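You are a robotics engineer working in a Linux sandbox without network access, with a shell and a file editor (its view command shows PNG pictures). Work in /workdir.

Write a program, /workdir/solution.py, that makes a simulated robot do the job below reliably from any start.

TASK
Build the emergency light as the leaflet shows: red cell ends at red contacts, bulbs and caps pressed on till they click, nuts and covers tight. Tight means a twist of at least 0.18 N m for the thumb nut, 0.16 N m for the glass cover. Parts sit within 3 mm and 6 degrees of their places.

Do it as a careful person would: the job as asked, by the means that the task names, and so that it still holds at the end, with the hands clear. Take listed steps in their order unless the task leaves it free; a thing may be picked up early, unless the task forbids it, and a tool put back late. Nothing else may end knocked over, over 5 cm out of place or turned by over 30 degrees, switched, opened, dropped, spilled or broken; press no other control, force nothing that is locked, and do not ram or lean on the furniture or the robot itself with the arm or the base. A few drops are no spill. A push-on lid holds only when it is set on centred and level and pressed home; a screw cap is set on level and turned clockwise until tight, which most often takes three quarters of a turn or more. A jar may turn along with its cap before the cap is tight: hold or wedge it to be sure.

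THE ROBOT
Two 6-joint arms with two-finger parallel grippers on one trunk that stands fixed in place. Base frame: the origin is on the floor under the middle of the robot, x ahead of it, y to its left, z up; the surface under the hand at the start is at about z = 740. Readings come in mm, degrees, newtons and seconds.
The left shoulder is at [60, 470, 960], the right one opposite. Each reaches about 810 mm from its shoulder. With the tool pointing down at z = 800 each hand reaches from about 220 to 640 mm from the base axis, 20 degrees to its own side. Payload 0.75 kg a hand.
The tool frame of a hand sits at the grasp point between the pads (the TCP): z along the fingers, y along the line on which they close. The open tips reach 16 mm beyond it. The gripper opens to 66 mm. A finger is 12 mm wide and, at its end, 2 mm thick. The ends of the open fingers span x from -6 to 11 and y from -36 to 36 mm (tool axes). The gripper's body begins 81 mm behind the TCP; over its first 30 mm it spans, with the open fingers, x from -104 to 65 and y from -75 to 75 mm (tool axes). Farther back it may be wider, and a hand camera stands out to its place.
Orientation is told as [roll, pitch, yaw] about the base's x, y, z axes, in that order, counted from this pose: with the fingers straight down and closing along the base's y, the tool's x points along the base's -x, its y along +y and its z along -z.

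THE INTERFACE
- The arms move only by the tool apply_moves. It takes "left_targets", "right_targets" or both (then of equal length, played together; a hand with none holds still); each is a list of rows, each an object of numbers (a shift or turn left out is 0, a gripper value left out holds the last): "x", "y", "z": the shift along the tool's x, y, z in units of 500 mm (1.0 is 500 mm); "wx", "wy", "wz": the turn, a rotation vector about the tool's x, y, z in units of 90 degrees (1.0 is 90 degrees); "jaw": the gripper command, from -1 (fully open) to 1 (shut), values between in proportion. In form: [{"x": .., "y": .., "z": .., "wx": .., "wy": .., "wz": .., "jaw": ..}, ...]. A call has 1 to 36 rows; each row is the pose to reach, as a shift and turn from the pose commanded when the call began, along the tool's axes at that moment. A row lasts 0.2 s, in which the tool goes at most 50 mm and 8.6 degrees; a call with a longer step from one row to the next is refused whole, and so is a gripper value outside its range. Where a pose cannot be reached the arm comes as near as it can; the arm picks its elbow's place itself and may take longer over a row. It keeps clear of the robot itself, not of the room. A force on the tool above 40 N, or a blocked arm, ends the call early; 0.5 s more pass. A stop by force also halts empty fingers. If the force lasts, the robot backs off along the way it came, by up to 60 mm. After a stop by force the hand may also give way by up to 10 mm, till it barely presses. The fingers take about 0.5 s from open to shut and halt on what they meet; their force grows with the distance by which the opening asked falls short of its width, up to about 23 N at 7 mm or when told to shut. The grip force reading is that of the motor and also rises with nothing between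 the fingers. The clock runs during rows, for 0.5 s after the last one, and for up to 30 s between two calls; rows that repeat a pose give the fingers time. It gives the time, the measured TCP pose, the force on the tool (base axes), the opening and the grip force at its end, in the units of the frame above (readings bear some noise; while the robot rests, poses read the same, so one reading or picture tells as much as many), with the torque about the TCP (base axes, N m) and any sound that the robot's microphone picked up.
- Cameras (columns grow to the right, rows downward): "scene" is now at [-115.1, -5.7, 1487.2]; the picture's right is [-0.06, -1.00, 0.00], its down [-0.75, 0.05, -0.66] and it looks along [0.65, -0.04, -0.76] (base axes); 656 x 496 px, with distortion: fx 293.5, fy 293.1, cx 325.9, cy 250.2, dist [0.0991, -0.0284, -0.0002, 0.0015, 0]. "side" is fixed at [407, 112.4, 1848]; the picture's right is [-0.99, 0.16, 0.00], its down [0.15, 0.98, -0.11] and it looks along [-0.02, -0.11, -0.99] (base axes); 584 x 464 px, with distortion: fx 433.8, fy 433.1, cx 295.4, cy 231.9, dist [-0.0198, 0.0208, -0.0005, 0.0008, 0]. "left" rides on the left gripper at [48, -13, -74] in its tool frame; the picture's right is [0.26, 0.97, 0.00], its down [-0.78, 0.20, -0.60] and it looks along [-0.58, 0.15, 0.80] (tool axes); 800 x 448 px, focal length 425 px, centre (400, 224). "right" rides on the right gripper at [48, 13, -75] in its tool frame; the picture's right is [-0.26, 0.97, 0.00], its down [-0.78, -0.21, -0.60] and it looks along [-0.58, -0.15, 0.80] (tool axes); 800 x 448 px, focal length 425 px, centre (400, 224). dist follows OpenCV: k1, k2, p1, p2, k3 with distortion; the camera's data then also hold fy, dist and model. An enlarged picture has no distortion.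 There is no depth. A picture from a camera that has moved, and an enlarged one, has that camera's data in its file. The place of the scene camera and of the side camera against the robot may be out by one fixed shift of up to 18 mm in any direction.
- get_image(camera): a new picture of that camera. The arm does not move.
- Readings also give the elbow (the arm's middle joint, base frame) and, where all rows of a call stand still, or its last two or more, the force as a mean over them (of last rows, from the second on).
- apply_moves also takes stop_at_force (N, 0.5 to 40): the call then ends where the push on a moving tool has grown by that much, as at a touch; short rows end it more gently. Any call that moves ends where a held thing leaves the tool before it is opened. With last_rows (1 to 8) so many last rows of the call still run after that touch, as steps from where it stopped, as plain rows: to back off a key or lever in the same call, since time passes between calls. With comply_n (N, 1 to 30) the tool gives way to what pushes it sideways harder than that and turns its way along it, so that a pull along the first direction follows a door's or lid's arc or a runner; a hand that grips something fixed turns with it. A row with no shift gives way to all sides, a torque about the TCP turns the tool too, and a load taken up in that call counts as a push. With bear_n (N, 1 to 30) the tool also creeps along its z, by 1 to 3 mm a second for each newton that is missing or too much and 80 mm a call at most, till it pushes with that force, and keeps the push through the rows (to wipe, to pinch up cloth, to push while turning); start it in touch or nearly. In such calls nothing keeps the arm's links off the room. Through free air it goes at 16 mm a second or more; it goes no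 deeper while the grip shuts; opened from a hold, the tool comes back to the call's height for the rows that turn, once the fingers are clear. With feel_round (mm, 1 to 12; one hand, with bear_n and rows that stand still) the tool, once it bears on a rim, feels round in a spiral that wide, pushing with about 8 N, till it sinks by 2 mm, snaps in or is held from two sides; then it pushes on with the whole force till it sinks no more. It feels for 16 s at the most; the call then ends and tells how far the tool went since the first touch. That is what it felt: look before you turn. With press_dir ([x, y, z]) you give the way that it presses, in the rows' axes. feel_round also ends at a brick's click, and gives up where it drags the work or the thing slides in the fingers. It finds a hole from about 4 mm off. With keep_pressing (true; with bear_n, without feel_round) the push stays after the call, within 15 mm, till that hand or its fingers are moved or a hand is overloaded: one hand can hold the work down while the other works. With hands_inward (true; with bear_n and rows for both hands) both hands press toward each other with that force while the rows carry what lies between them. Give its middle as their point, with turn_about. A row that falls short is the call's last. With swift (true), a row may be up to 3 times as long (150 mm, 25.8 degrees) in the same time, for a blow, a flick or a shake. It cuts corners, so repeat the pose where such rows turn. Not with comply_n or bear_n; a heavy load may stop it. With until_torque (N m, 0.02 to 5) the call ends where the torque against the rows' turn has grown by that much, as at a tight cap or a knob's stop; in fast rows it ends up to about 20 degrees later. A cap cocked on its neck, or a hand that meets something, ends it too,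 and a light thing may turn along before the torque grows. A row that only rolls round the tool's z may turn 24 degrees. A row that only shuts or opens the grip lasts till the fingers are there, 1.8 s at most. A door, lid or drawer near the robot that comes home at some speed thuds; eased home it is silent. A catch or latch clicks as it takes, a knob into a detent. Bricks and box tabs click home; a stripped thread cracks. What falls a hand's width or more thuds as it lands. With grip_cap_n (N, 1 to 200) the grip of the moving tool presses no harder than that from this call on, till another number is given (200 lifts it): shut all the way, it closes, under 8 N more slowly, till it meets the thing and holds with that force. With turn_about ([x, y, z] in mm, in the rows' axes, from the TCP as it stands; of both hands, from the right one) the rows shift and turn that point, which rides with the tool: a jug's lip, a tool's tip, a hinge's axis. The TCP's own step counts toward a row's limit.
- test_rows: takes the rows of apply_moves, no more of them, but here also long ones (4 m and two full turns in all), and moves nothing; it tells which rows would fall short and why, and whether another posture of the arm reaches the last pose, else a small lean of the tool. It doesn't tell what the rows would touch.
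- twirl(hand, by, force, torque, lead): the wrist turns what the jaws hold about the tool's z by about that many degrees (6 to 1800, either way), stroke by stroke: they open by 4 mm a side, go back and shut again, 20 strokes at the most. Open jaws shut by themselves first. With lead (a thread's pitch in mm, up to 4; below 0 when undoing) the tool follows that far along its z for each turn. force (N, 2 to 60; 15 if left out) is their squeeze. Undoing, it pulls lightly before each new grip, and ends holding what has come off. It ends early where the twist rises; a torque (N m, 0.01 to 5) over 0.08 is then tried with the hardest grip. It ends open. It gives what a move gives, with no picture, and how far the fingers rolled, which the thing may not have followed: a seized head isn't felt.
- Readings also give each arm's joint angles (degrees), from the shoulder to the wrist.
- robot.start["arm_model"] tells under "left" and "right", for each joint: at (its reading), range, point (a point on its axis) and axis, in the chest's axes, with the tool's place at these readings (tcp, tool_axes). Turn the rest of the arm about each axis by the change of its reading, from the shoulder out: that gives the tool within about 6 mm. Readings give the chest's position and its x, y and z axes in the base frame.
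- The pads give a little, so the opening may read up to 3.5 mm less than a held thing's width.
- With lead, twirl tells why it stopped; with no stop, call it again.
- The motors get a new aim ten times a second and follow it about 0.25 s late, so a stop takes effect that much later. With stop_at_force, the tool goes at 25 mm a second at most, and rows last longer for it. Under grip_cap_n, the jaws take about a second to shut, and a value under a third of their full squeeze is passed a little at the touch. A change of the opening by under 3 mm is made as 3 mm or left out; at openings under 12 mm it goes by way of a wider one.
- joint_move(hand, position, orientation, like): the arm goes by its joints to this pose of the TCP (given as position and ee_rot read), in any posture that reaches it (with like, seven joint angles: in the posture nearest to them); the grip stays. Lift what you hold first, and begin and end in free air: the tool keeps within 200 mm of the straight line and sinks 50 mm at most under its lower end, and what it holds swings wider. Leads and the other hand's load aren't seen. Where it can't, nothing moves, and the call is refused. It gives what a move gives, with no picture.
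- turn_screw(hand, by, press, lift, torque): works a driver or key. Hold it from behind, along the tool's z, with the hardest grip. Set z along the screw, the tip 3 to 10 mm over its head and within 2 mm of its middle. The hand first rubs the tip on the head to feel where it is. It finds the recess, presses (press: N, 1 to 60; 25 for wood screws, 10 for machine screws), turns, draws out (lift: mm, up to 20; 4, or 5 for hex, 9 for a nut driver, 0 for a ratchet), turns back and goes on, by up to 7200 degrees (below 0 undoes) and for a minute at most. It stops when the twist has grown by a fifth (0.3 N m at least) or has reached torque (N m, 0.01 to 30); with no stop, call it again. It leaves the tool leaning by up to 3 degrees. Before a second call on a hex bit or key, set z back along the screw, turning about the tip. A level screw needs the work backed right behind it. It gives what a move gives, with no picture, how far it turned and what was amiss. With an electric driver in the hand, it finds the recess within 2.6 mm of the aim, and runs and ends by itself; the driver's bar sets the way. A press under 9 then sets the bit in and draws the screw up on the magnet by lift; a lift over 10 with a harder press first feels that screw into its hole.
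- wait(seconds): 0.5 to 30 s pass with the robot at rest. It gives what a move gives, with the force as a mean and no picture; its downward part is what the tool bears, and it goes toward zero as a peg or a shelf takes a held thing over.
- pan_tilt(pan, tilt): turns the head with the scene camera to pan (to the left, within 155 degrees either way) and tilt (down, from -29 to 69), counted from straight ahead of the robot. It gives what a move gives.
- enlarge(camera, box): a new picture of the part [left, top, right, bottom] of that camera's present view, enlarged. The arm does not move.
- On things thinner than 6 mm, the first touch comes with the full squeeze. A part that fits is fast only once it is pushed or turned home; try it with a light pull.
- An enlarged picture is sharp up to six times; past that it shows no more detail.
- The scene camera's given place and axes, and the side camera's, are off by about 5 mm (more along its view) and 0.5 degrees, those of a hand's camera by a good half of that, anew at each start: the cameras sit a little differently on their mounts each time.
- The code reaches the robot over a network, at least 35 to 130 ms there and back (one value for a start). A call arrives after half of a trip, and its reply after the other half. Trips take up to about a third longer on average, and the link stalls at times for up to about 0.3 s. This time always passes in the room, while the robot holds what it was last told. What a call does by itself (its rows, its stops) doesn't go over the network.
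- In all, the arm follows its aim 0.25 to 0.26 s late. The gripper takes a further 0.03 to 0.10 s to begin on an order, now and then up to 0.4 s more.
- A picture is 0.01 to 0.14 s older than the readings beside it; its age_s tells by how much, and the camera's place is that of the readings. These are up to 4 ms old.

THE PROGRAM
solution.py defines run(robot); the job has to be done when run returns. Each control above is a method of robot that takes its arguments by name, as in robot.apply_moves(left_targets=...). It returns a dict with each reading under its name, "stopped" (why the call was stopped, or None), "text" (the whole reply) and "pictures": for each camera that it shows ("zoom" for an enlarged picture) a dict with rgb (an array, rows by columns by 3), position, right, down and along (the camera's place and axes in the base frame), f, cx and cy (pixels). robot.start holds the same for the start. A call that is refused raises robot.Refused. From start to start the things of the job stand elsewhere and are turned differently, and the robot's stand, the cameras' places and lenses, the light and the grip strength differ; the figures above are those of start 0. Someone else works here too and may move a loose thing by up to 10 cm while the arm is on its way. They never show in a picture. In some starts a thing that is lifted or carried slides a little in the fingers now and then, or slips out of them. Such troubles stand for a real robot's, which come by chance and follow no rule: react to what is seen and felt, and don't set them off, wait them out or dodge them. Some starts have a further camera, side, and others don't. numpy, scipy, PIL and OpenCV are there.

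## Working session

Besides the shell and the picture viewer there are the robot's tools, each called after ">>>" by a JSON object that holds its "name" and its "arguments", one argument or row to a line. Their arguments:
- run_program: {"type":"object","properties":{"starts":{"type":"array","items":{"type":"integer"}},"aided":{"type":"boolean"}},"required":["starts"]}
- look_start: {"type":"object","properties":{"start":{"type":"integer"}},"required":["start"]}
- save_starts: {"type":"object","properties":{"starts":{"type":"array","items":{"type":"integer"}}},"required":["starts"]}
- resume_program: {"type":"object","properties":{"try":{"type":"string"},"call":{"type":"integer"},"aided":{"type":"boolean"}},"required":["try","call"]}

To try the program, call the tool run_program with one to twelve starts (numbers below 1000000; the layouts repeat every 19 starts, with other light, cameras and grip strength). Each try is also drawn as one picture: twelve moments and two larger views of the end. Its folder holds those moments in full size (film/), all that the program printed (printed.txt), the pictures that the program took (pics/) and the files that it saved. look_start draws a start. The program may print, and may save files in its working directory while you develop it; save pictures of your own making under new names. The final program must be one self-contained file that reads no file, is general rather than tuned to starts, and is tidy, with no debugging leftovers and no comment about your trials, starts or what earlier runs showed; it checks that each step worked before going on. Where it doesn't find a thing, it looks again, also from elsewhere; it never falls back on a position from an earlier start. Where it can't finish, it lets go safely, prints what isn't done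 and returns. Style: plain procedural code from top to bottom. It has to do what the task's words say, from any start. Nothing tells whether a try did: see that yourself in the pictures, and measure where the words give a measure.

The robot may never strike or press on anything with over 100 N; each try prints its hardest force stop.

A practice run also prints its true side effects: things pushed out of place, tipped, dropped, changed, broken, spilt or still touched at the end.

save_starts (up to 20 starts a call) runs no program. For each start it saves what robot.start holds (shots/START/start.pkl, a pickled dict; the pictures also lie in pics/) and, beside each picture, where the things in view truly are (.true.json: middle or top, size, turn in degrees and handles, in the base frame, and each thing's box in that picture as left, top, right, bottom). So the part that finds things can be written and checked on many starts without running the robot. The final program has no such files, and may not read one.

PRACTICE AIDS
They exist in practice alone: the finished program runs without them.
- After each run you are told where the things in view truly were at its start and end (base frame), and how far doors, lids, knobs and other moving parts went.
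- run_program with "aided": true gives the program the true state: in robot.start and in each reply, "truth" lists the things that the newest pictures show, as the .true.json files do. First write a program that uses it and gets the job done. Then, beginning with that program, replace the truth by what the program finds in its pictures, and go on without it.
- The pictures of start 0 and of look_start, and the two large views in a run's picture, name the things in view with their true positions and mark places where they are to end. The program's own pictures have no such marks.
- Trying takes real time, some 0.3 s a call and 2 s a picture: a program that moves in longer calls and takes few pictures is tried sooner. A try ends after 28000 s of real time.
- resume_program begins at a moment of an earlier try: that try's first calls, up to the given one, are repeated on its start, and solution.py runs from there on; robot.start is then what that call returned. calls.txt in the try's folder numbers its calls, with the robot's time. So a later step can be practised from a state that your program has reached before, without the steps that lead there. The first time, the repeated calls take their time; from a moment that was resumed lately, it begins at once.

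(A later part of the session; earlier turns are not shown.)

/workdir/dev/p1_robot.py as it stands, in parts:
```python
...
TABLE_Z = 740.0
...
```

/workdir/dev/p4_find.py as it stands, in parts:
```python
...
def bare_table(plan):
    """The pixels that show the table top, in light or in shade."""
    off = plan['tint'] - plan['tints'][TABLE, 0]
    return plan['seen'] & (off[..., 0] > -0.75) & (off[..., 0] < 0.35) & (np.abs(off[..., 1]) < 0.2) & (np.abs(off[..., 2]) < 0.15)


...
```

```bash
cd /workdir; cat dev/p2_vision.py dev/p3_shapes.py
```

```text
# ---------------------------------------------------------------- fitting shapes to pictures

# Materials, with their usual colours on a face that looks up and on one that looks sideways.
TABLE, ORANGE, FLOOR, BLACK, RED, GREEN, BLUE, STEEL, BRASS, WHITE, YELLOW, GLASS, MIRROR, SHADE, HIDDEN = range(15)
COLOURS = np.array([
    [(75, 130, 175), (60, 105, 145)], [(225, 165, 55), (150, 98, 30)], [(175, 175, 172), (120, 120, 118)],
    [(42, 42, 42), (24, 24, 26)], [(205, 48, 42), (150, 32, 28)], [(50, 160, 65), (35, 115, 45)],
    [(48, 72, 175), (22, 38, 105)], [(200, 200, 205), (120, 115, 110)], [(225, 185, 70), (105, 95, 30)],
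    [(215, 215, 210), (150, 152, 152)], [(215, 195, 50), (150, 135, 35)], [(75, 88, 85), (60, 70, 68)],
    [(70, 115, 160), (70, 115, 160)], [(40, 50, 60), (40, 55, 72)], [(30, 30, 30), (30, 30, 30)]], np.float32)


def box(material, x, y, z0, z1, half_x, half_y):
    return (0, x, y, z0, z1, half_x, half_y, material)


def tube(material, x, y, z0, z1, outer, inner=0.0):
    return (1, x, y, z0, z1, outer, inner, material)


def features(rgb):
    """Brightness and two hues, such that exposure shifts only the first."""
    c = np.log(np.asarray(rgb, np.float32) + 14)
    return np.stack([c.mean(-1) * 0.8, c[..., 0] - c[..., 1], c[..., 1] - c[..., 2]], -1)


def table_gain(rgb):
    """How bright a picture is, and how it is tinged, judged by the blue table top."""
    small = rgb[::4, ::4].reshape(-1, 3).astype(float) + 1
    red, green, blue = small.T
    table = small[(blue > 70) & (blue > 1.12 * green) & (green > 1.2 * red) & (blue < 1.75 * green) & (green < 2.6 * red)]
    if len(table) < 150:
        return np.ones(3)
    gain = np.median(table[table[:, 1] >= np.percentile(table[:, 1], 30)], 0) / COLOURS[TABLE, 0]
    return gain[1] * (gain / gain[1]) ** 0.5


def make_view(rgb, T, f, centre, gain=None):
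    """A picture with its camera and the tints that the materials have in its light."""
    gain = table_gain(rgb) if gain is None else gain
    return dict(T=T, f=f, c=np.array(centre, float), rgb=rgb, tint=features(rgb), gain=gain,
                tints=features(np.minimum(COLOURS * gain, 252)), blind=[], margin=5)


def project(view, points):
    local = carry(inverse(view['T']), points)
    return local[..., :2] / np.maximum(local[..., 2:], 1.0) * view['f'] + view['c']


def rays(view, pixels):
    flat = (np.asarray(pixels, float) - view['c']) / view['f']
    return np.concatenate([flat, np.ones(flat.shape[:-1] + (1,))], -1) @ view['T'][:3, :3].T


def on_level(view, pixels, z):
    """The points at height z that the pixels show."""
    D, eye = rays(view, pixels), view['T'][:3, 3]
    return eye + D * (z - eye[2]) / np.minimum(D[..., 2:], -0.05)


def cast(view, things, pixels):
    """What the given pixels show of things = [(solids, pose)]: depth, material, side face or not, thing."""
    D0 = rays(view, pixels)
    depth = np.full(len(D0), np.inf)
    material, side, owner = np.full(len(D0), TABLE), np.zeros(len(D0), int), np.full(len(D0), -1)
    for number, (solids, T) in enumerate(things):
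        eye, D = carry(inverse(T), view['T'][:3, 3]), D0 @ T[:3, :3] + 1e-12
        flat = D[:, 0] ** 2 + D[:, 1] ** 2
        for is_round, x, y, z0, z1, a, b, stuff in solids:
            ox, oy = eye[0] - x, eye[1] - y
            ta, tb = (z0 - eye[2]) / D[:, 2], (z1 - eye[2]) / D[:, 2]
            cap_in, cap_out = np.minimum(ta, tb), np.maximum(ta, tb)
            if is_round:
                mid = -(ox * D[:, 0] + oy * D[:, 1]) / flat
                miss = ox * ox + oy * oy - mid * mid * flat
                half = np.sqrt(np.maximum(a * a - miss, 0) / flat)
                wall_in, wall_out = mid - half, mid + half
            else:
                cx, cy = -ox / D[:, 0], -oy / D[:, 1]
                hx, hy = a / np.abs(D[:, 0]), b / np.abs(D[:, 1])
                wall_in, wall_out = np.maximum(cx - hx, cy - hy), np.minimum(cx + hx, cy + hy)
            t, out = np.maximum(cap_in, wall_in), np.minimum(cap_out, wall_out)
            if is_round and b > 0:
                half = np.sqrt(np.maximum(b * b - miss, 0) / flat)
                t = np.where(np.abs(t - mid) < half, mid + half, t)
            hit = (t < out) & (t > 0) & (t < depth)
            depth[hit], material[hit], owner[hit] = t[hit], int(stuff), number
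            side[hit] = t[hit] > cap_in[hit]
    for hull in view['blind']:
        edge = np.roll(hull, -1, 0) - hull
        offset = pixels[:, None, :] - hull
        inside = (edge[:, 0] * offset[..., 1] - edge[:, 1] * offset[..., 0] > -view['margin'] * np.linalg.norm(edge, axis=1)).all(1)
        material[inside] = HIDDEN
    height, width = view['tint'].shape[:2]
    material[(pixels < 2).any(1) | (pixels[:, 0] > width - 3) | (pixels[:, 1] > height - 3)] = HIDDEN
    return depth, material, side, owner


def outline(solids, eye, step):
    """Points on the edges and round silhouettes of the solids, with their tangents."""
    points, tangents, recipe = [], [], []
    def line(a, b, k):
        a, b = np.array(a, float), np.array(b, float)
        n = int(np.linalg.norm(b - a) / step + 0.6)
        if n:
            points.append(a + np.outer((np.arange(n) + 0.5) / n, b - a))
            tangents.append(np.tile((b - a) / np.linalg.norm(b - a), (n, 1)))
            recipe.append(np.full(n, k))
    for k, (is_round, x, y, z0, z1, a, b, _) in enumerate(solids):
        levels = (z0, z1) if z1 - z0 > 0.3 else (z1,)
        if is_round:
            for radius in (a, b) if b > 0 else (a,):
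                n = max(10, int(6.3 * radius / step))
                c, s = np.cos(np.arange(n) * 2 * np.pi / n), np.sin(np.arange(n) * 2 * np.pi / n)
                for z in levels:
                    points.append(np.c_[x + radius * c, y + radius * s, np.full(n, z)])
                    tangents.append(np.c_[-s, c, np.zeros(n)])
                    recipe.append(np.full(n, k))
            away = np.hypot(eye[0] - x, eye[1] - y)
            for sign in (-1, 1) if away > a else ():
                angle = np.arctan2(eye[1] - y, eye[0] - x) + sign * np.arccos(a / away)
                px, py = x + a * np.cos(angle), y + a * np.sin(angle)
                line((px, py, z0), (px, py, z1), k)
        else:
            corners = [(x - a, y - b), (x + a, y - b), (x + a, y + b), (x - a, y + b)]
            for first, second in zip(corners, corners[1:] + corners[:1]):
                line(first + (z0,), first + (z1,), k)
                for z in levels:
                    line(first + (z,), second + (z,), k)
    return np.concatenate(points), np.concatenate(tangents), np.concatenate(recipe)


def visible_edges(view, solids, T, others, spacing=6.0):
    """The edge points of a thing that the view shows, their normals in the picture and the colours on their two sides."""
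    eye = carry(inverse(T), view['T'][:3, 3])
    points, tangents, recipe = outline(solids, eye, spacing * np.linalg.norm(eye) / view['f'])
    pixels = project(view, carry(T, points))
    keep = ((pixels > 0) & (pixels < view['tint'].shape[1::-1])).all(1)
    points, tangents, pixels, recipe = points[keep], tangents[keep], pixels[keep], recipe[keep]
    along = project(view, carry(T, points + 0.1 * tangents)) - pixels
    normals = along[:, ::-1] * (1, -1) / (np.linalg.norm(along, axis=1)[:, None] + 1e-9)
    probes = np.concatenate([pixels + d * normals for d in (-0.15, 0.15, -2.0, 2.0)])
    depth, material, side, _ = (a.reshape(4, -1) for a in cast(view, [(solids, T)] + list(others), probes))
    own = carry(inverse(view['T']), carry(T, points))[:, 2]
    slack = 1.0 + 3.5 * solids[recipe, 0] * np.abs(tangents[:, 2])
    keep = (np.abs(depth[:2] - own).min(0) < slack) & (depth[:2].min(0) > own - slack) & (material != HIDDEN).all(0)
    keep &= (material[0] != material[1]) & (material[:2] == material[2:]).all(0)
    keep &= np.linalg.norm(along, axis=1) > 0.03 * view['f'] / own
    return points[keep], normals[keep], view['tints'][material[2], side[2]][keep], view['tints'][material[3], side[3]][keep], recipe[keep]


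def sample(image, pixels):
    return cv2.remap(image, pixels.astype(np.float32), None, cv2.INTER_LINEAR, borderMode=cv2.BORDER_REPLICATE)


def edge_strength(before, after, tint_a, tint_b):
    """From 0 to 1: how much the colours on two sides of a place look like the edge between two tints.

    Shadows and glints upset brightness, so a clear change of hue counts by itself too.
    """
    best = 0
    for weight in np.float32([(1, 1, 1), (0.12, 1, 1)]):
        wanted, step = (tint_b - tint_a) * weight, (after - before) * weight
        size = np.maximum(np.linalg.norm(wanted, axis=-1), 0.25)
        rise = np.maximum((step * wanted).sum(-1), 0) / size
        best = np.maximum(best, np.tanh(rise / size * 1.6) * (rise / (np.linalg.norm(step, axis=-1) + 0.03)) ** 2)
    stray = (((before - tint_a) * (0.5, 1, 1)) ** 2 + ((after - tint_b) * (0.5, 1, 1)) ** 2).sum(-1)
    return best * np.exp(-stray * 0.9)


def find_edges(view, pixels, normals, tint_a, tint_b, reach):
    """Looks across each expected edge for the real one; gives its offset in pixels and its strength."""
    offsets = np.arange(-reach - 3, reach + 3.1, 0.5)
    along = normals[:, None, ::-1] * (1, -1)
    line = pixels[:, None] + normals[:, None] * offsets[:, None]
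    strip = sum(sample(view['rgb'], line + d * along).astype(np.float32) for d in (-1.2, 0, 1.2)) / 3
    tint = features(strip)
    strength = edge_strength(tint[:, :-8], tint[:, 8:], tint_a[:, None], tint_b[:, None])
    slope = np.linalg.norm(strip[:, 6:-2] - strip[:, 2:-6], axis=-1)
    offsets = offsets[4:-4]
    peak = (slope[:, 1:-1] >= slope[:, :-2]) & (slope[:, 1:-1] > slope[:, 2:])
    score = peak * strength[:, 1:-1] * np.exp(-0.5 * (offsets[1:-1] / (1.3 * reach)) ** 2)
    row, best = np.arange(len(pixels)), score.argmax(1) + 1
    low, top, high = slope[row, best - 1], slope[row, best], slope[row, best + 1]
    shift = np.clip(0.5 * (high - low) / np.maximum(2 * top - low - high, 1e-6), -0.5, 0.5)
    return offsets[best] + 0.5 * shift, strength[row, best] * peak[row, best - 1]


def shift_search(view, solids, T, others, reach, stride, most=200):
    """Slides the expected edges over the picture, up to reach pixels; gives the best match and the pose for it."""
    points, normals, tint_a, tint_b, _ = visible_edges(view, solids, T, others, 4.0)
    if len(points) < 8:
        return 0.0, T
    pick = np.linspace(0, len(points) - 1, min(len(points), most)).astype(int)
    pixels, gap = project(view, carry(T, points[pick])), normals[pick] * (0.8 + 0.6 * stride)
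    line = np.arange(-reach, reach + 0.1, stride)
    shifts = np.stack(np.meshgrid(line, line), -1).reshape(-1, 1, 2)
    before, after = sample(view['tint'], pixels - gap + shifts), sample(view['tint'], pixels + gap + shifts)
    score = edge_strength(before, after, tint_a[pick], tint_b[pick]).mean(1)
    middle = carry(T, points[pick].mean(0))
    moved = on_level(view, project(view, middle) + shifts[score.argmax(), 0], middle[2])
    return float(score.max()), shifted(T, moved - middle)


def fit(views, solids, T, others=(), spread=(20, 20, 20, 5, 5, 5), reaches=(12, 6, 3), prior=None, spacing=5.0):
    """Moves a shape till its edges lie on those in the views; gives the pose, the share of edges found and how well they fix it."""
    prior, spread = T if prior is None else prior, np.array(spread, float)
    for reach in reaches:
        found = []
        for view in views:
            points, normals, tint_a, tint_b, _ = visible_edges(view, solids, T, others, spacing)
            if len(points):
                pixels = project(view, carry(T, points))
                offset, strength = find_edges(view, pixels, normals, tint_a, tint_b, reach)
                found.append((view, points, normals, (pixels * normals).sum(1) + offset, strength))
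        if sum(len(f[1]) for f in found) < 12:
            return prior, 0.0, np.zeros((6, 6))
        strength = np.concatenate([f[4] for f in found])

        def misfit(pose):
            return np.concatenate([(project(v, carry(pose, p)) * n).sum(1) - at for v, p, n, at, _ in found])
        for scale in np.geomspace(reach * 0.6, max(0.7, reach * 0.15), 5):
            miss = misfit(T)
            J = np.stack([(misfit(nudged(T, 0.01 * e)) - miss) / 0.01 for e in np.eye(6)], 1)
            weight = strength / (1 + (miss / scale) ** 2) ** 2 / (3 * scale) ** 2
            firmness = J.T * weight @ J
            T = nudged(T, -np.linalg.solve(firmness + np.diag(spread ** -2), J.T * weight @ miss + gap_between(T, prior) / spread ** 2))
    return T, float(np.sum((np.abs(misfit(T)) < 1.5) & (strength > 0.15)) / (len(strength) + 4)), firmness


# ---------------------------------------------------------------- the things of the job, in mm

FLOOR_Z, WALL_Z, STUD_X, LAMP_X, PEG_Y, PLATE_Z, BLOCK_Z = 8.8, 40.0, 130.0, 62.0, 16.0, 3.0, 18.9
CELL_X = (-86.0, -53.0, -20.0, 13.0)
POCKETS = {'surge module': (83.0, 28.0, 11.6, 14.6), 'mains terminal': (83.0, -26.0, 11.6, 18.6), 'charger module': (46.0, 0.0, 9.6, 35.6)}
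ALONG_X = frame(turn(y=90), (0, 0, 9))


def housing_shape():
    solids = [box(FLOOR, 0, 0, 0.5, FLOOR_Z, 111, 56)]
    for s in (-1, 1):
        solids += [box(ORANGE, 0, 58 * s, 0, WALL_Z, 115, 2), box(ORANGE, 113 * s, 0, 0, WALL_Z, 2, 60),
                   box(ORANGE, 122.5 * s, 0, 26.5, WALL_Z, 7.5, 12), tube(ORANGE, STUD_X * s, 0, 26.5, WALL_Z, 12),
                   tube(STEEL, STUD_X * s, 0, WALL_Z, 60, 3)]
        for i, x in enumerate(CELL_X):
            solids.append(box(RED if (s > 0) == (i % 2 == 0) else BLACK, x, 36.27 * s, FLOOR_Z, FLOOR_Z + 14.4, 7.56, 2.65))
            solids += [box(BLACK, x + side, 22 * s, FLOOR_Z, FLOOR_Z + 8.7, 1.25, 2.7) for side in (-10.9, 10.9)]
        for x, y, a, b in POCKETS.values():
            solids += [box(BLACK, x + (a + 0.87) * s, y, FLOOR_Z, FLOOR_Z + 4.05, 0.87, b + 1.73),
                       box(BLACK, x, y + (b + 0.87) * s, FLOOR_Z, FLOOR_Z + 4.05, a + 1.73, 0.87)]
    return solids


def plate_shape():
    solids = [box(ORANGE, 0, 0, 0, PLATE_Z, 115, 60), box(ORANGE, 0, 0, PLATE_Z, BLOCK_Z, 12, 28), box(RED, 0, -42, PLATE_Z, PLATE_Z + 0.1, 14.7, 5.7)]
    for s in (-1, 1):
        solids += [box(ORANGE, 120.6 * s, 0, 0, PLATE_Z, 5.6, 12), tube(ORANGE, STUD_X * s, 0, 0, PLATE_Z, 12, 3.7),
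                   box(ORANGE, 128.1 * s, 7.9, 0, PLATE_Z, 1.9, 4.1), box(ORANGE, 128.1 * s, -7.9, 0, PLATE_Z, 1.9, 4.1),
                   tube(ORANGE, LAMP_X * s, 0, PLATE_Z, 12.9, 23.5, 21.2), tube(STEEL, LAMP_X * s, 0, 12.9, 13, 23.5, 21.2),
                   tube(WHITE, LAMP_X * s, 0, PLATE_Z, 10.5, 6.1), tube(STEEL, 0, PEG_Y * s, BLOCK_Z, 25.5, 3.1),
                   tube(GREEN if s > 0 else RED, 0, PEG_Y * s, BLOCK_Z, BLOCK_Z + 0.1, 10.2)]
    return solids


def cap_shape(colour):
    return [tube(colour, 0, 0, 0, 15, 7.7), tube(colour, 0, 0, 15, 16.8, 6), tube(colour, 0, 0, 16.8, 18, 3.5)]


def part(solids, half, height, keys, count, fold, model=np.eye(4), rough=None):
    """Half sizes and height as it stands, telling materials, how many there are, and after how many degrees it looks the same."""
    return dict(solids=np.array(solids, float), rough=np.array(rough or solids, float), half=half, height=height, keys=keys, count=count, fold=fold, model=model)


KINDS = {
    'housing': part(housing_shape(), (142, 60), 40, [ORANGE, FLOOR], 1, 360),
    'front plate': part(plate_shape(), (142, 60), 19, [ORANGE], 1, 360),
    'cell': part([tube(TABLE, 0, 0, -32.4, -32.3, 8.8), tube(GREEN, 0, 0, -32.3, 20.6, 8.9), tube(RED, 0, 0, 20.6, 32.1, 8.9)],
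                 (32.5, 9), 18, [GREEN], 4, 360, ALONG_X),
    'charger module': part([box(BLACK, 0, 0, 0, 27.3, 8.95, 34.95)], (9, 35), 28, [BLACK], 1, 180),
    'surge module': part([box(BLUE, 0, 0, 0, 23.7, 10.9, 13.9)], (11, 14), 24, [BLUE], 1, 180),
    'mains terminal': part([box(WHITE, 0, 0, 0, 17.9, 10.9, 17.9)] + [tube(BRASS, x, y, 17.9, 18.6, 3.2) for x in (-5, 5) for y in (-11, 0, 11)],
                           (11, 18), 18, [WHITE], 1, 180),
    'thumb nut': part([tube(BRASS, 0, 0, 11, 23.7, 12.3, 3.5), tube(BLACK, 0, 0, 11, 23, 3.5), tube(BRASS, 0, 0, 2.5, 11, 7.3), tube(BRASS, 0, 0, 0, 2.5, 9)],
                      (12.5, 12.5), 24, [BRASS], 2, 0),
    'green cap': part(cap_shape(GREEN), (7.7, 7.7), 18, [GREEN], 1, 0),
    'red cap': part(cap_shape(RED), (7.7, 7.7), 18, [RED], 1, 0),
    'bulb': part([tube(WHITE, 0, 0, 0, 25.8, 14.85), tube(YELLOW, 0, 0, 25.8, 25.9, 8.25)], (15, 15), 26, [WHITE, YELLOW], 2, 0),
    'reflector': part([tube(MIRROR, 0, 0, 0, 33.9, 20.5, 19.6), tube(SHADE, 0, 0, 0, 33.9, 19.6, 18.65), tube(STEEL, 0, 0, 33.9, 34, 20.5, 18.65)],
                      (20.5, 20.5), 34, [STEEL, SHADE, BLACK, GLASS], 2, 0, rough=[tube(TABLE, 0, 0, 0, 33.9, 19.4), tube(SHADE, 0, 0, 33.9, 34, 19.4)]),
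    'glass cover': part([tube(BLACK, 0, 0, 0, 20, 27.7), tube(BLACK, 0, 0, 20, 39.9, 28.1), tube(GLASS, 0, 0, 39.9, 40, 23.6)],
                        (28.5, 28.5), 40, [BLACK, GLASS], 2, 0)}

# A finger as two convex pieces: the blade and the knuckle, with y counted from its gripping face.
FINGER = (np.array([(x, y, 16) for x in (-3.3, 8.5) for y in (0, 2)] + [(x, y, -55) for x in (-16.5, 26) for y in (0.5, 27)], float),
          np.array([(23, 3, -38.5), (23, 15, -38.5), (34, 3, -58), (34, 48, -58), (-10, 3, -55), (-10, 34, -55)], float))


def finger_outlines(view, T, gap):
    return [cv2.convexHull(project(view, carry(T, (piece + (0, gap / 2, 0)) * (1, s, 1))).astype(np.float32))[:, 0]
            for piece in FINGER for s in (-1, 1)]
```

```bash
cd /workdir; cat dev/p4_find.py dev/harness.py dev/all1.py dev/dv.py dev/t10.py dev/e8.py
```

```text
# ---------------------------------------------------------------- finding things

PLATFORM_X, PLATFORM_Z = 172.0, 833.0


def plan_view(views, low, high):
    """The views of one camera as one picture that looks straight down, with a pixel for each millimetre of the table."""
    eye = views[0]['T'][:3, 3]
    T, f = frame(np.diag([1.0, -1.0, -1.0]), eye), eye[2] - TABLE_Z
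    nearest = max(low[0], eye[0] + (PLATFORM_X + 3 - eye[0]) * f / max(eye[2] - PLATFORM_Z, 1) if eye[0] < PLATFORM_X else PLATFORM_X)
    x, y = np.meshgrid(np.arange(int(min(nearest, high[0] - 40)), int(high[0])), np.arange(int(high[1]), int(low[1]), -1))
    ground = np.stack([x, y, np.full(x.shape, TABLE_Z)], -1)
    rgb, seen = np.zeros(x.shape + (3,), np.uint8), np.zeros(x.shape, bool)
    gain = np.median([view['gain'] for view in views], 0)
    for view in views:
        clear = np.ones(view['rgb'].shape[:2], np.uint8)
        for hull in view['blind']:
            cv2.fillConvexPoly(clear, hull.astype(np.int32), 0)
        pixels = project(view, ground).astype(np.float32)
        inside = cv2.remap(cv2.erode(clear, np.ones((9, 9)), borderValue=0), pixels, None, cv2.INTER_NEAREST) > 0
        rgb[inside & ~seen] = sample(cv2.blur(view['rgb'], (2, 2) if view['f'] > 1.8 * f else (1, 1)), pixels)[inside & ~seen]
        seen |= inside
    plan = make_view(rgb, T, f, (eye[0] - x[0, 0], y[0, 0] - eye[1]), gain=gain)
    return dict(plan, seen=seen, rough=True)


def likeness(plan, materials):
    """From 0 to 1 for each pixel: how much it looks like one of the materials."""
    best = 0
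    for tint in plan['tints'][list(materials)].reshape(-1, 3):
        off = cv2.transform((plan['tint'] - tint) ** 2, np.float32([[1 / 0.4 ** 2, 1 / 0.22 ** 2, 1 / 0.22 ** 2]]))
        best = np.maximum(best, 1 / (1 + off * off / 4))
    return best * plan['seen']


def bare_table(plan):
    """The pixels that show the table top, in light or in shade."""
    off = plan['tint'] - plan['tints'][TABLE, 0]
    return plan['seen'] & (off[..., 0] > -0.75) & (off[..., 0] < 0.35) & (np.abs(off[..., 1]) < 0.2) & (np.abs(off[..., 2]) < 0.15)


def body(thing, rough=False):
    kind = KINDS[thing['kind']]
    return kind['rough' if rough else 'solids'], thing['pose'] @ kind['model']


def reach_of(thing):
    return float(np.hypot(*KINDS[thing['kind']]['half'])) if KINDS[thing['kind']]['fold'] else KINDS[thing['kind']]['half'][0]


def neighbours(thing, things):
    """The shapes of the things that are near enough to hide this one or to lie behind it."""
    return [body(other) for other in things if other is not thing
            and np.linalg.norm(other['pose'][:2, 3] - thing['pose'][:2, 3]) < reach_of(other) + reach_of(thing) + 45]


def refit(views, thing, things, spread, reaches, **options):
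    """Fits a thing to the views; gives its pose and the share of its edges that were found."""
    T, quality, _ = fit(views, *body(thing, 'rough' in views[0]), neighbours(thing, things), spread, reaches, **options)
    return T @ inverse(KINDS[thing['kind']]['model']), quality


def covered(plan, things):
    """The pixels that the things take up."""
    mask = np.zeros(plan['seen'].shape, np.uint8)
    for thing in things:
        (a, b), height = KINDS[thing['kind']]['half'], KINDS[thing['kind']]['height']
        hulls = [[(x, y, z) for x in (-a, a) for y in (-b, b) for z in (0, height)]]
        if a > 100:
            hulls = [[(x, y, z) for x in (-c, c) for y in (-d, d) for z in (0, height)] for c, d in ((115, 60), (142, 12))]
        elif not KINDS[thing['kind']]['fold']:
            hulls = [[(a * np.cos(t), a * np.sin(t), z) for t in np.arange(0, 6.3, 0.5) for z in (0, height)]]
        for hull in hulls:
            cv2.fillConvexPoly(mask, cv2.convexHull(project(plan, carry(thing['pose'], hull)).round().astype(np.int32)), 1)
    return mask > 0


def detect(plan, name, known):
    """Candidates of one kind in a plan view, best first: patches of its colours whose edges fit its shape."""
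    kind = KINDS[name]
    narrow, wide, large = min(kind['half']), max(kind['half']), max(kind['half']) > 100
    own = likeness(plan, kind['keys']) * ~cv2.dilate(covered(plan, known).astype(np.uint8), np.ones((3, 3))).astype(bool)
    density = cv2.GaussianBlur(own.astype(np.float32), (0, 0), 0.55 * narrow + 0.15 * wide)
    table = cv2.blur(bare_table(plan).astype(np.float32), (int(2.6 * wide + 30),) * 2)
    peaks = (density >= cv2.dilate(density, np.ones((int(narrow) | 1,) * 2))) & (density > 0.2) & (table > 0.12)
    rows, columns = np.nonzero(peaks)
    order = np.argsort(-(density * np.minimum(table + 0.2, 0.6))[peaks])[:3 if large else kind['count'] + 6]
    foot = TABLE_Z + {'front plate': 12, 'cell': 2}.get(name, 0)
    found = []
    for pixel in np.c_[columns, rows][order]:
        x, y, _ = on_level(plan, pixel, foot + 0.6 * kind['height'])
        guesses = [dict(kind=name, pose=level(x, y, foot, yaw)) for yaw in np.arange(0, kind['fold'] or 1, 10 if large else 15)]
        others = neighbours(guesses[0], known)
        tries = [shift_search(plan, *body(guess, True), others, 12 + 0.25 * wide, 5.0 if large else 2.0, 160 if large else 70) for guess in guesses]
        fits = []
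        for _, T in sorted(tries, key=lambda t: -t[0])[:4 if large else 2]:
            thing = dict(kind=name, pose=T @ inverse(kind['model']))
            thing['pose'], thing['score'] = refit([plan], thing, known, (30, 30, 30, 0.3, 0.3, 8) if large else (9, 9, 3, 0.3, 0.3, 8),
                                                  (10, 7, 5, 3) if large else (4, 3), spacing=4.0 if large else 2.5)
            fits.append(thing)
        found.append(max(fits, key=lambda thing: thing['score']))
    return sorted(found, key=lambda thing: -thing['score'])


def overlap(thing, other):
    """Whether two things would stand in each other."""
    for a, b in ((thing, other), (other, thing)):
        inside = np.abs(carry(inverse(b['pose']), a['pose'][:3, 3])[:2]) - KINDS[b['kind']]['half']
        if inside.max() < 0.6 * min(KINDS[a['kind']]['half']) and not (min(KINDS[b['kind']]['half']) > 50 and inside[0] > -25):
            return True
    return False


def recognise(plan, names, known):
    """The things of these kinds that a plan view shows besides the known ones: the surest are taken first."""
    found = []
    for group in [['housing'], ['front plate'], ['glass cover', 'cell', 'bulb', 'mains terminal', 'surge module'],
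                  ['charger module', 'thumb nut', 'green cap', 'red cap', 'reflector']]:
        candidates = [thing for name in group if name in names for thing in detect(plan, name, known + found)]
        for thing in sorted(candidates, key=lambda thing: -thing['score']):
            room = KINDS[thing['kind']]['count'] - sum(other['kind'] == thing['kind'] for other in known + found)
            if room > 0 and thing['score'] > 0.5 and not any(overlap(thing, other) for other in known + found):
                found.append(thing)
    return found


def scene_views():
    """Enlarged pictures of the scene camera that together cover the table."""
    camera = world['robot'].start['pictures']['scene']
    corners = carry(inverse(camera_pose(camera)), [(x, y, TABLE_Z) for x in (175, 500, 830) for y in (-620, 0, 720)])
    lens = np.array([[camera['f'], 0, camera['cx']], [0, camera['f'], camera['cy']], [0, 0, 1]])
    pixels = cv2.projectPoints(corners, np.zeros(3), np.zeros(3), lens, np.array(camera.get('dist', np.zeros(5))))[0][:, 0]
    size = np.array(camera['rgb'].shape[1::-1])
    low, high = np.maximum(pixels.min(0), 0), np.minimum(pixels.max(0), size)
    tiles = np.ceil((high - low) / (0.72 * camera['f'])).astype(int)
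    views = []
    for tile in np.ndindex(*tiles):
        corner = low + (high - low) * tile / tiles
        area = np.r_[np.maximum(corner - 3, 0), np.minimum(corner + (high - low) / tiles + 3, size)]
        picture = ask('enlarge', camera='scene', box=area.tolist())['pictures']['zoom']
        views.append(make_view(picture['rgb'], shifted(camera_pose(picture), world['scene_shift']), picture['f'], (picture['cx'] - 0.5, picture['cy'] - 0.5)))
    return views


def hand_view(hand):
    picture = ask('get_image', camera=hand)['pictures'][hand]
    view = make_view(picture['rgb'], tool(hand) @ camera_mount(hand), picture['f'], (picture['cx'] - 0.5, picture['cy'] - 0.5))
    view['blind'] = finger_outlines(view, tool(hand), opening(hand))
    return view

# ======== development harness
import json as _json, pickle as _pickle, time as _time
np.set_printoptions(precision=2, suppress=True, linewidth=200)
DEV = dict(n=0, tag='', t0=_time.time())
class Spy:
    def __init__(self, robot):
        self.robot, self.start, self.Refused = robot, robot.start, robot.Refused
    def __getattr__(self, name):
        def f(**kw):
            try:
                r = getattr(self.robot, name)(**kw)
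            except self.Refused as e:
                open('log.jsonl', 'a').write(_json.dumps(dict(n=DEV['n'], name=name, refused=str(e)))+'\n'); raise
            DEV['n'] += 1
            if 'truth' in r: DEV['truth'] = r['truth']
            kw2 = {k: (dict(n=len(v), last=v[-1]) if k.endswith('_targets') else v) for k, v in kw.items()}
            open('log.jsonl', 'a').write(_json.dumps(dict(n=DEV['n'], name=name, tag=DEV['tag'], kw=kw2, aim={h: arms[h].get('aim') for h in HANDS},
                r={k: v for k, v in r.items() if k not in ('pictures', 'truth')}), default=lambda o: np.asarray(o).tolist())+'\n')
            if name in ('get_image', 'enlarge'):
                p = r['pictures']['zoom' if name == 'enlarge' else kw['camera']]
                _pickle.dump(dict(p, rgb=cv2.imencode('.jpg', p['rgb'], [cv2.IMWRITE_JPEG_QUALITY, 97, cv2.IMWRITE_JPEG_SAMPLING_FACTOR, cv2.IMWRITE_JPEG_SAMPLING_FACTOR_444])[1], cam=kw['camera'], tag=DEV['tag'], truth=r.get('truth'), arms={h: {k: v for k, v in arms[h].items()} for h in HANDS},
                    r={k: v for k, v in (r if 'left_position' in r else world['reading']).items() if k not in ('pictures', 'text', 'truth', 'arm_model')}), open(f"p{DEV['n']:04d}.pkl", 'wb'))
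            return r
        return f
import pickle,glob,json,os,time,sys
for _f in sorted(glob.glob('/workdir/dev/p[0-9]_*.py')): exec(compile(open(_f).read(),_f,'exec'))
exec(open('/workdir/dev/dv.py').read())
np.set_printoptions(precision=2,suppress=True,linewidth=200)
TR5={'left':np.r_[-0.22,0.07,-0.45,0.64,-0.25,-2.78,-3,-.2,-1.6,-2.4,1.9,1.2,0,0,0],'right':np.r_[0.67,0.27,0.14,-2.48,1.98,2.51,7.2,2.6,-1.8,-4.9,-1.6,-2.0,0,0,0]}
def truths(s):
    th={}
    for f in glob.glob(f'/workdir/shots/{s%19}/pics/*.true.json'):
        for t in json.load(open(f))['things']: th[(t['name'],)+tuple(t['centre'])]=t
    return list(th.values())
def oldview(p,trim):
    h=p['cam']; world['reading']=p['r']; arms[h].update(trim=trim[h],mount=inverse(read_pose(h))@camera_pose(p))
    return make_view(p['rgb'],tool(h)@camera_mount(h),p['f'],(p['cx']-.5,p['cy']-.5))
_ov=oldview
def oldview(p,trim):
    v=_ov(p,trim); v['blind']=finger_outlines(v,tool(p['cam']),opening(p['cam'])); return v
def sceneviews(P): return [make_view(p['rgb'],camera_pose(p),p['f'],(p['cx']-.5,p['cy']-.5)) for p in P if p['cam']=='scene']
def handview(p):
    h=p['cam']; world['reading']=p['r']; arms[h].update(p['arms'][h])
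    v=make_view(p['rgb'],tool(h)@camera_mount(h),p['f'],(p['cx']-.5,p['cy']-.5)); v['blind']=finger_outlines(v,tool(h),opening(h)); return v
import pickle,glob,cv2,numpy as np,os
from PIL import Image
def load(f):
    p=pickle.load(open(f,'rb')); p['rgb']=cv2.imdecode(p['rgb'],1); p['file']=f; return p
def loadrun(d): return [load(f) for f in sorted(glob.glob(d+'/p*.pkl'))]
def sheet(ims,out,cols=3,scale=1.,labels=None):
    ims=[cv2.resize(np.ascontiguousarray(i),None,fx=scale,fy=scale,interpolation=cv2.INTER_AREA if scale<=1 else cv2.INTER_CUBIC) for i in ims]
    w=max(i.shape[1] for i in ims);h=max(i.shape[0] for i in ims); rows=-(-len(ims)//cols)
    M=np.zeros((h*rows,w*cols,3),np.uint8)
    for k,i in enumerate(ims):
        y,x=k//cols*h,k%cols*w; M[y:y+i.shape[0],x:x+i.shape[1]]=i
        cv2.putText(M,str(labels[k] if labels else k),(x+3,y+14),0,.5,(255,255,0),1,cv2.LINE_AA)
    Image.fromarray(M).save(out)
def mkview(p):
    T=frame(np.c_[p['right'],p['down'],p['along']],p['position'])
    T[:3,:3]=Rot.from_matrix(T[:3,:3]).as_matrix()
    return dict(T=T,f=p['f'],c=np.array([p['cx'],p['cy']])-.5,tint=features(p['rgb']),rgb=p['rgb'],blind=[],margin=4)
def overlay(v,things,others=(),s=1,im=None):
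    if im is None: im=cv2.resize(v['rgb'],None,fx=s,fy=s,interpolation=cv2.INTER_CUBIC)
    for k,(solids,T) in enumerate(things):
        pts,n,a,b,*_=visible_edges(v,solids,T,list(others)+things[:k]+things[k+1:],4.0)
        if not len(pts): continue
        u=project(v,carry(T,pts)); o,st=find_edges(v,u,n,a,b,3)
        for q,oo,ss in zip(u,o,st):
            cv2.circle(im,tuple(int(x) for x in ((q+.5)*s-.5)*16),14,(0,255,0) if abs(oo)<1.5 and ss>.15 else (255,0,255),-1,cv2.LINE_AA,4)
    for h in v['blind']: cv2.polylines(im,[(h*s).astype(np.int32)],True,(255,255,0))
    return im
def bundle(views,poses,groups,fn,P,free,reaches,prior=None,spread=(30,30,30,10,10,10)):
    """views[i] uses poses[groups[i]]"""
    P=dict(P); poses=dict(poses); P0=dict(P); keys=sorted(set(groups)); n=len(free); poses0=dict(poses)
    for reach in reaches:
        m=fn(P); data=[]
        for v,g in zip(views,groups):
            T=poses[g]; pts,nr,a,b,rc=visible_edges(v,m,T,v.get('others',[]))
            if len(pts)<5: continue
            u=project(v,carry(T,pts)); o,st=find_edges(v,u,nr,a,b,reach)
            s=m[rc]; d=pts[:,:2]-s[:,1:3]; r=np.linalg.norm(d,axis=1); inner=(s[:,0]==1)&(abs(r-s[:,6])<abs(r-s[:,5]))
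            uv=np.where(s[:,:1]==1,d/r[:,None],d/np.maximum(s[:,5:7],1e-6)); w=(pts[:,2]-s[:,3])/(s[:,4]-s[:,3])
            data.append((v,g,rc,uv,w,inner,nr,(u*nr).sum(1)+o,st))
        def res(d,m,T):
            v,g,rc,uv,w,inner,nr,at,st=d; s=m[rc]
            rad=np.where(s[:,:1]==1,np.where(inner,s[:,6],s[:,5])[:,None],s[:,5:7])
            pts=np.c_[s[:,1:3]+uv*rad,s[:,3]+w*(s[:,4]-s[:,3])]
            return (project(v,carry(T,pts))*nr).sum(1)-at
        for sc in np.geomspace(reach*.7,max(.6,reach*.2),3):
            m=fn(P); ms=[fn(dict(P,**{k:P[k]+.01})) for k in free]
            N=n+6*len(keys); H=np.diag(np.r_[np.full(n,.05),np.tile(np.array(spread,float)**-2,len(keys))]); gr=np.zeros(N); allr=[]
            for d in data:
                T=poses[d[1]]; r=res(d,m,T); allr.append(r[d[8]>.15])
                J=np.stack([res(d,mm,T) for mm in ms]+[res(d,m,nudged(T,.01*e)) for e in np.eye(6)],1); J=(J-r[:,None])/.01
                w=d[8]/(1+(r/sc)**2)**2/sc**2; ix=np.r_[np.arange(n),n+6*keys.index(d[1])+np.arange(6)]
                H[np.ix_(ix,ix)]+=J.T*w@J; gr[ix]+=J.T*w@r
            x=-np.linalg.solve(H,gr)
            for k,dx in zip(free,x): P[k]+=dx
            for j,g in enumerate(keys): poses[g]=nudged(poses[g],x[n+6*j:n+6*j+6])
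        print(reach,'mad %.3f'%np.median(abs(np.concatenate(allr))),end='; ')
    sd=np.sqrt(np.diag(np.linalg.inv(H)))
    print('\n'+', '.join(f'{k}={P[k]:.2f}'+('?' if s>.15 else '') for k,s in zip(free,sd)))
    return P,poses
exec(open('dev/all1.py').read())
ims=[]
for s in map(int,sys.argv[1:]):
    V=sceneviews(loadrun(f'runs/014_start{s}')); pl=plan_view(V,(170,-560),(860,700)); t=time.time()
    H=recognise(pl,['housing'],[])[0]; TH=truths(s); tr=[x for x in TH if 'housing' in x['name']][0]
    sh=np.r_[tr['centre'][:2],740]-H['pose'][:3,3]
    for v in V: v['T']=shifted(v['T'],sh)
    pl=plan_view(V,(170,-560),(860,700)); known=recognise(pl,list(KINDS),[]); o=''
    for th in known:
        c=[x for x in TH if th['kind'] in x['name']]; e=min([np.linalg.norm(th['pose'][:2,3]-x['centre'][:2]) for x in c] or [99])
        o+=' %s %.2f'%(th['kind'][:3],th['score'])+(' e%.0f'%e if 6<e<99 else '')
    print(s,sh,len(known),'%.1fs'%(time.time()-t),o)
    im=pl['rgb'].copy()
    for th in known: im=overlay(pl,[body(th,True)],neighbours(th,known),im=im)
    ims.append(np.rot90(im)[100:,100:-60])
sheet(ims,'v/a.png',2,.85)
def run(robot):
    wake(Spy(robot))
    for h in HANDS: park(h)
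    p=robot.start['pictures']['scene']; T=camera_pose(p)
    pts=carry(inverse(T),[(x,y,740) for x in(175,480,790) for y in(-560,0,700)])
    u=cv2.projectPoints(pts,np.zeros(3),np.zeros(3),np.array([[p['f'],0,p['cx']],[0,p['fy'],p['cy']],[0,0,1]]),p['dist'])[0][:,0]
    lo=np.maximum(u.min(0),0); hi=np.minimum(u.max(0),(656,496)); n=np.ceil((hi-lo)/(.62*p['f'])).astype(int); size=(hi-lo)/n
    print(lo,hi,n)
    DEV['tag']='scene'
    for i in range(n[0]):
        for j in range(n[1]):
            a=lo+size*(i,j); ask('enlarge',camera='scene',box=np.r_[np.maximum(a-3,0),np.minimum(a+size+3,(656,496))].tolist())
    DEV['tag']='hand'
    for h in HANDS:
        s=SIDE[h]
        for x,y,z,yaw in((260,300,930,0),(430,330,930,-20),(480,330,900,90),(300,120,930,-60)):
            travel(h,frame(turn(z=yaw*s)@FINGERS_DOWN,(x,y*s+(60 if s>0 else 40),z))); ask('get_image',camera=h)
        park(h)
    if abs(robot.start['left_position'][0]-341.7)<.2:
        DEV['tag']='grip'
        travel('right',frame(turn(x=55)@turn(z=-90)@FINGERS_DOWN,(330,-130,1020)),66)
        for yaw in(0,90,-90,-45):
            travel('left',frame(turn(z=yaw)@FINGERS_DOWN,(330,130,930)),66); ask('get_image',camera='right')
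```

```bash
cd /workdir; time python dev/t10.py 0 20 60 120; ls start0/pics
```

```text
0 [ -5.31   4.99 -22.94] 17 11.9s  hou 0.96 mai 0.97 gla 0.97 gla 0.96 bul 0.94 cel 0.92 sur 0.90 bul 0.89 cel 0.86 cel 0.86 cel 0.80 cha 0.95 thu 0.92 ref 0.92 thu 0.90 gre 0.69 red 0.53
20 [  4.89   2.53 -17.96] 16 11.4s  hou 0.96 gla 0.94 e89 bul 0.94 gla 0.93 bul 0.92 sur 0.91 cel 0.89 e6 cel 0.88 e7 cel 0.87 cel 0.68 cha 0.95 ref 0.93 thu 0.92 thu 0.92 gre 0.69 red 0.55
60 [-15.09  10.31 -19.24] 15 11.5s  hou 0.96 gla 0.95 bul 0.94 bul 0.94 gla 0.92 cel 0.91 cel 0.90 sur 0.85 cel 0.83 e7 cel 0.79 e8 thu 0.90 thu 0.88 e6 cha 0.88 ref 0.78 red 0.55
120 [ -8.56   0.52 -18.94] 16 10.9s  hou 0.92 fro 0.87 bul 0.93 mai 0.93 bul 0.91 sur 0.90 cel 0.79 cel 0.77 cel 0.72 ref 0.95 thu 0.92 thu 0.90 ref 0.89 gre 0.64 cha 0.58 red 0.57
000_left.json
000_left.png
000_right.json
000_right.png
000_scene.json
000_scene.png
000_side.json
000_side.png
real	0m48.968s
user	0m48.010s
sys	0m0.450s
```

View /workdir/start0/pics/000_scene.png

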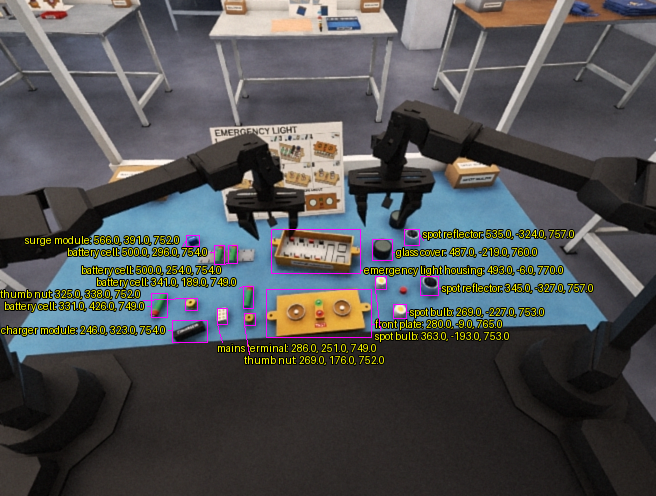

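View /workdir/v/a.png

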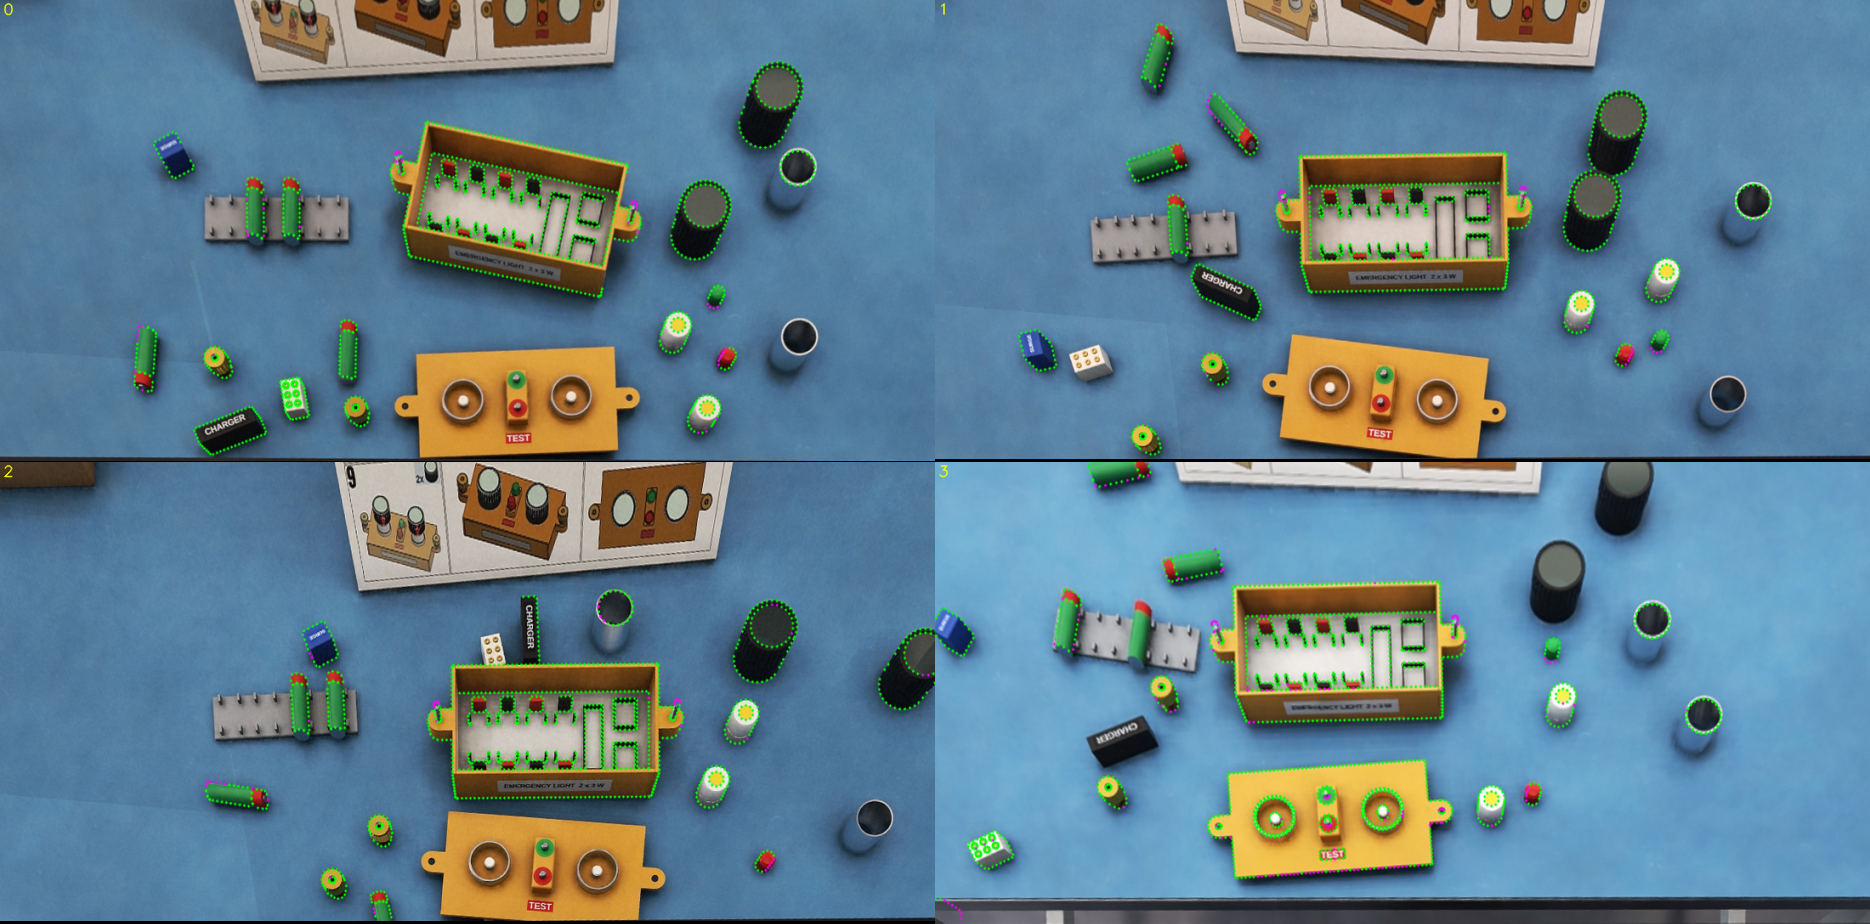

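```bash
cd /workdir; python - <<'E'
import re
s=open('dev/p4_find.py').read()
old=s[s.index("    density = cv2.GaussianBlur(own"):s.index("    foot = TABLE_Z +")]
new='''    spot = 0.55 * narrow + 0.15 * wide
    density, surround = (cv2.GaussianBlur(own.astype(np.float32), (0, 0), width, borderType=cv2.BORDER_CONSTANT) for width in (spot, min(2.5 * spot, 80)))
    table = cv2.blur(bare_table(plan).astype(np.float32), (int(2.6 * wide + 30),) * 2)
    promise = (density - 0.8 * surround) * np.minimum(table + 0.1, 0.6)
    peaks = (promise >= cv2.dilate(promise, np.ones((int(1.5 * narrow) | 1,) * 2))) & (density > 0.15) & (table > 0.12)
    rows, columns = np.nonzero(peaks)
    order = np.argsort(-promise[peaks])[:3 if large else kind['count'] + 8]
'''
s=s.replace(old,new)
open('dev/p4_find.py','w').write(s)
E
(python dev/t10.py 0 20 40 60 80 > v/o1.txt &  python dev/t10.py 100 120 140 160 180 > v/o2.txt; wait); cat v/o1.txt v/o2.txt
```

```text
0 [ -5.35   4.98 -22.9 ] 18 12.7s  hou 0.96 fro 0.90 mai 0.97 gla 0.97 gla 0.96 bul 0.94 cel 0.92 sur 0.90 bul 0.89 cel 0.86 cel 0.86 cel 0.80 cha 0.95 ref 0.95 thu 0.92 thu 0.92 gre 0.69 red 0.53
20 [  4.9    2.53 -17.97] 19 13.7s  hou 0.96 fro 0.94 mai 0.97 bul 0.94 gla 0.93 e89 gla 0.93 bul 0.92 sur 0.91 cel 0.89 e7 cel 0.89 e6 cel 0.87 cel 0.68 cha 0.95 ref 0.95 thu 0.92 thu 0.92 ref 0.79 gre 0.66 red 0.55
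40 [ 4.26 -1.77 -0.66] 18 12.9s  hou 0.96 fro 0.93 mai 0.97 gla 0.97 gla 0.94 bul 0.94 bul 0.93 sur 0.92 cel 0.90 cel 0.83 cel 0.80 e8 cel 0.66 e9 cha 0.95 ref 0.87 thu 0.86 thu 0.85 gre 0.80 red 0.53
60 [-15.08  10.31 -19.25] 17 13.3s  hou 0.96 fro 0.93 mai 0.95 gla 0.95 bul 0.94 bul 0.94 gla 0.92 cel 0.91 cel 0.88 cel 0.86 e7 sur 0.85 cel 0.78 e8 thu 0.90 thu 0.90 e6 cha 0.88 ref 0.78 red 0.55
100 [-4.37 -4.32 -3.2 ] 18 13.0s  hou 0.94 fro 0.96 gla 0.97 mai 0.96 gla 0.95 bul 0.94 bul 0.92 sur 0.90 cel 0.89 cel 0.79 cel 0.78 e11 cel 0.67 e8 cha 0.95 thu 0.90 thu 0.88 ref 0.78 gre 0.69 red 0.53
120 [ -8.54   0.53 -18.95] 18 12.1s  hou 0.92 fro 0.87 gla 0.96 gla 0.95 bul 0.93 bul 0.92 mai 0.92 sur 0.90 cel 0.74 cel 0.74 cel 0.69 thu 0.92 ref 0.90 ref 0.88 thu 0.88 gre 0.64 cha 0.58 red 0.57
140 [-3.23 -1.26 -7.34] 18 14.0s  hou 0.95 fro 0.94 mai 0.96 e8 bul 0.94 bul 0.94 cel 0.93 e8 gla 0.93 gla 0.93 e89 cel 0.93 e10 cel 0.91 sur 0.89 e6 cel 0.66 e7 cha 0.94 e6 thu 0.89 e6 thu 0.84 e7 ref 0.80 gre 0.73 red 0.53
160 [ 0.71 -7.46  0.65] 19 12.5s  hou 0.92 fro 0.95 gla 0.95 gla 0.94 bul 0.93 bul 0.89 sur 0.88 mai 0.88 cel 0.86 cel 0.83 cel 0.80 cel 0.78 ref 0.93 thu 0.90 ref 0.90 thu 0.88 cha 0.74 gre 0.70 red 0.57
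180 [ -1.39   9.32 -19.68] 19 11.9s  hou 0.93 fro 0.89 gla 0.96 gla 0.95 bul 0.92 sur 0.92 mai 0.88 cel 0.86 e8 cel 0.86 bul 0.84 cel 0.83 cel 0.61 e7 ref 0.92 thu 0.90 ref 0.88 thu 0.88 gre 0.68 red 0.66 cha 0.62Traceback (most recent call last):
  File "/workdir/dev/t10.py", line 5, in <module>
    H=recognise(pl,['housing'],[])[0]; TH=truths(s); tr=[x for x in TH if 'housing' in x['name']][0]
      ~~~~~~~~~~~~~~~~~~~~~~~~~~~~^^^
IndexError: list index out of range
```

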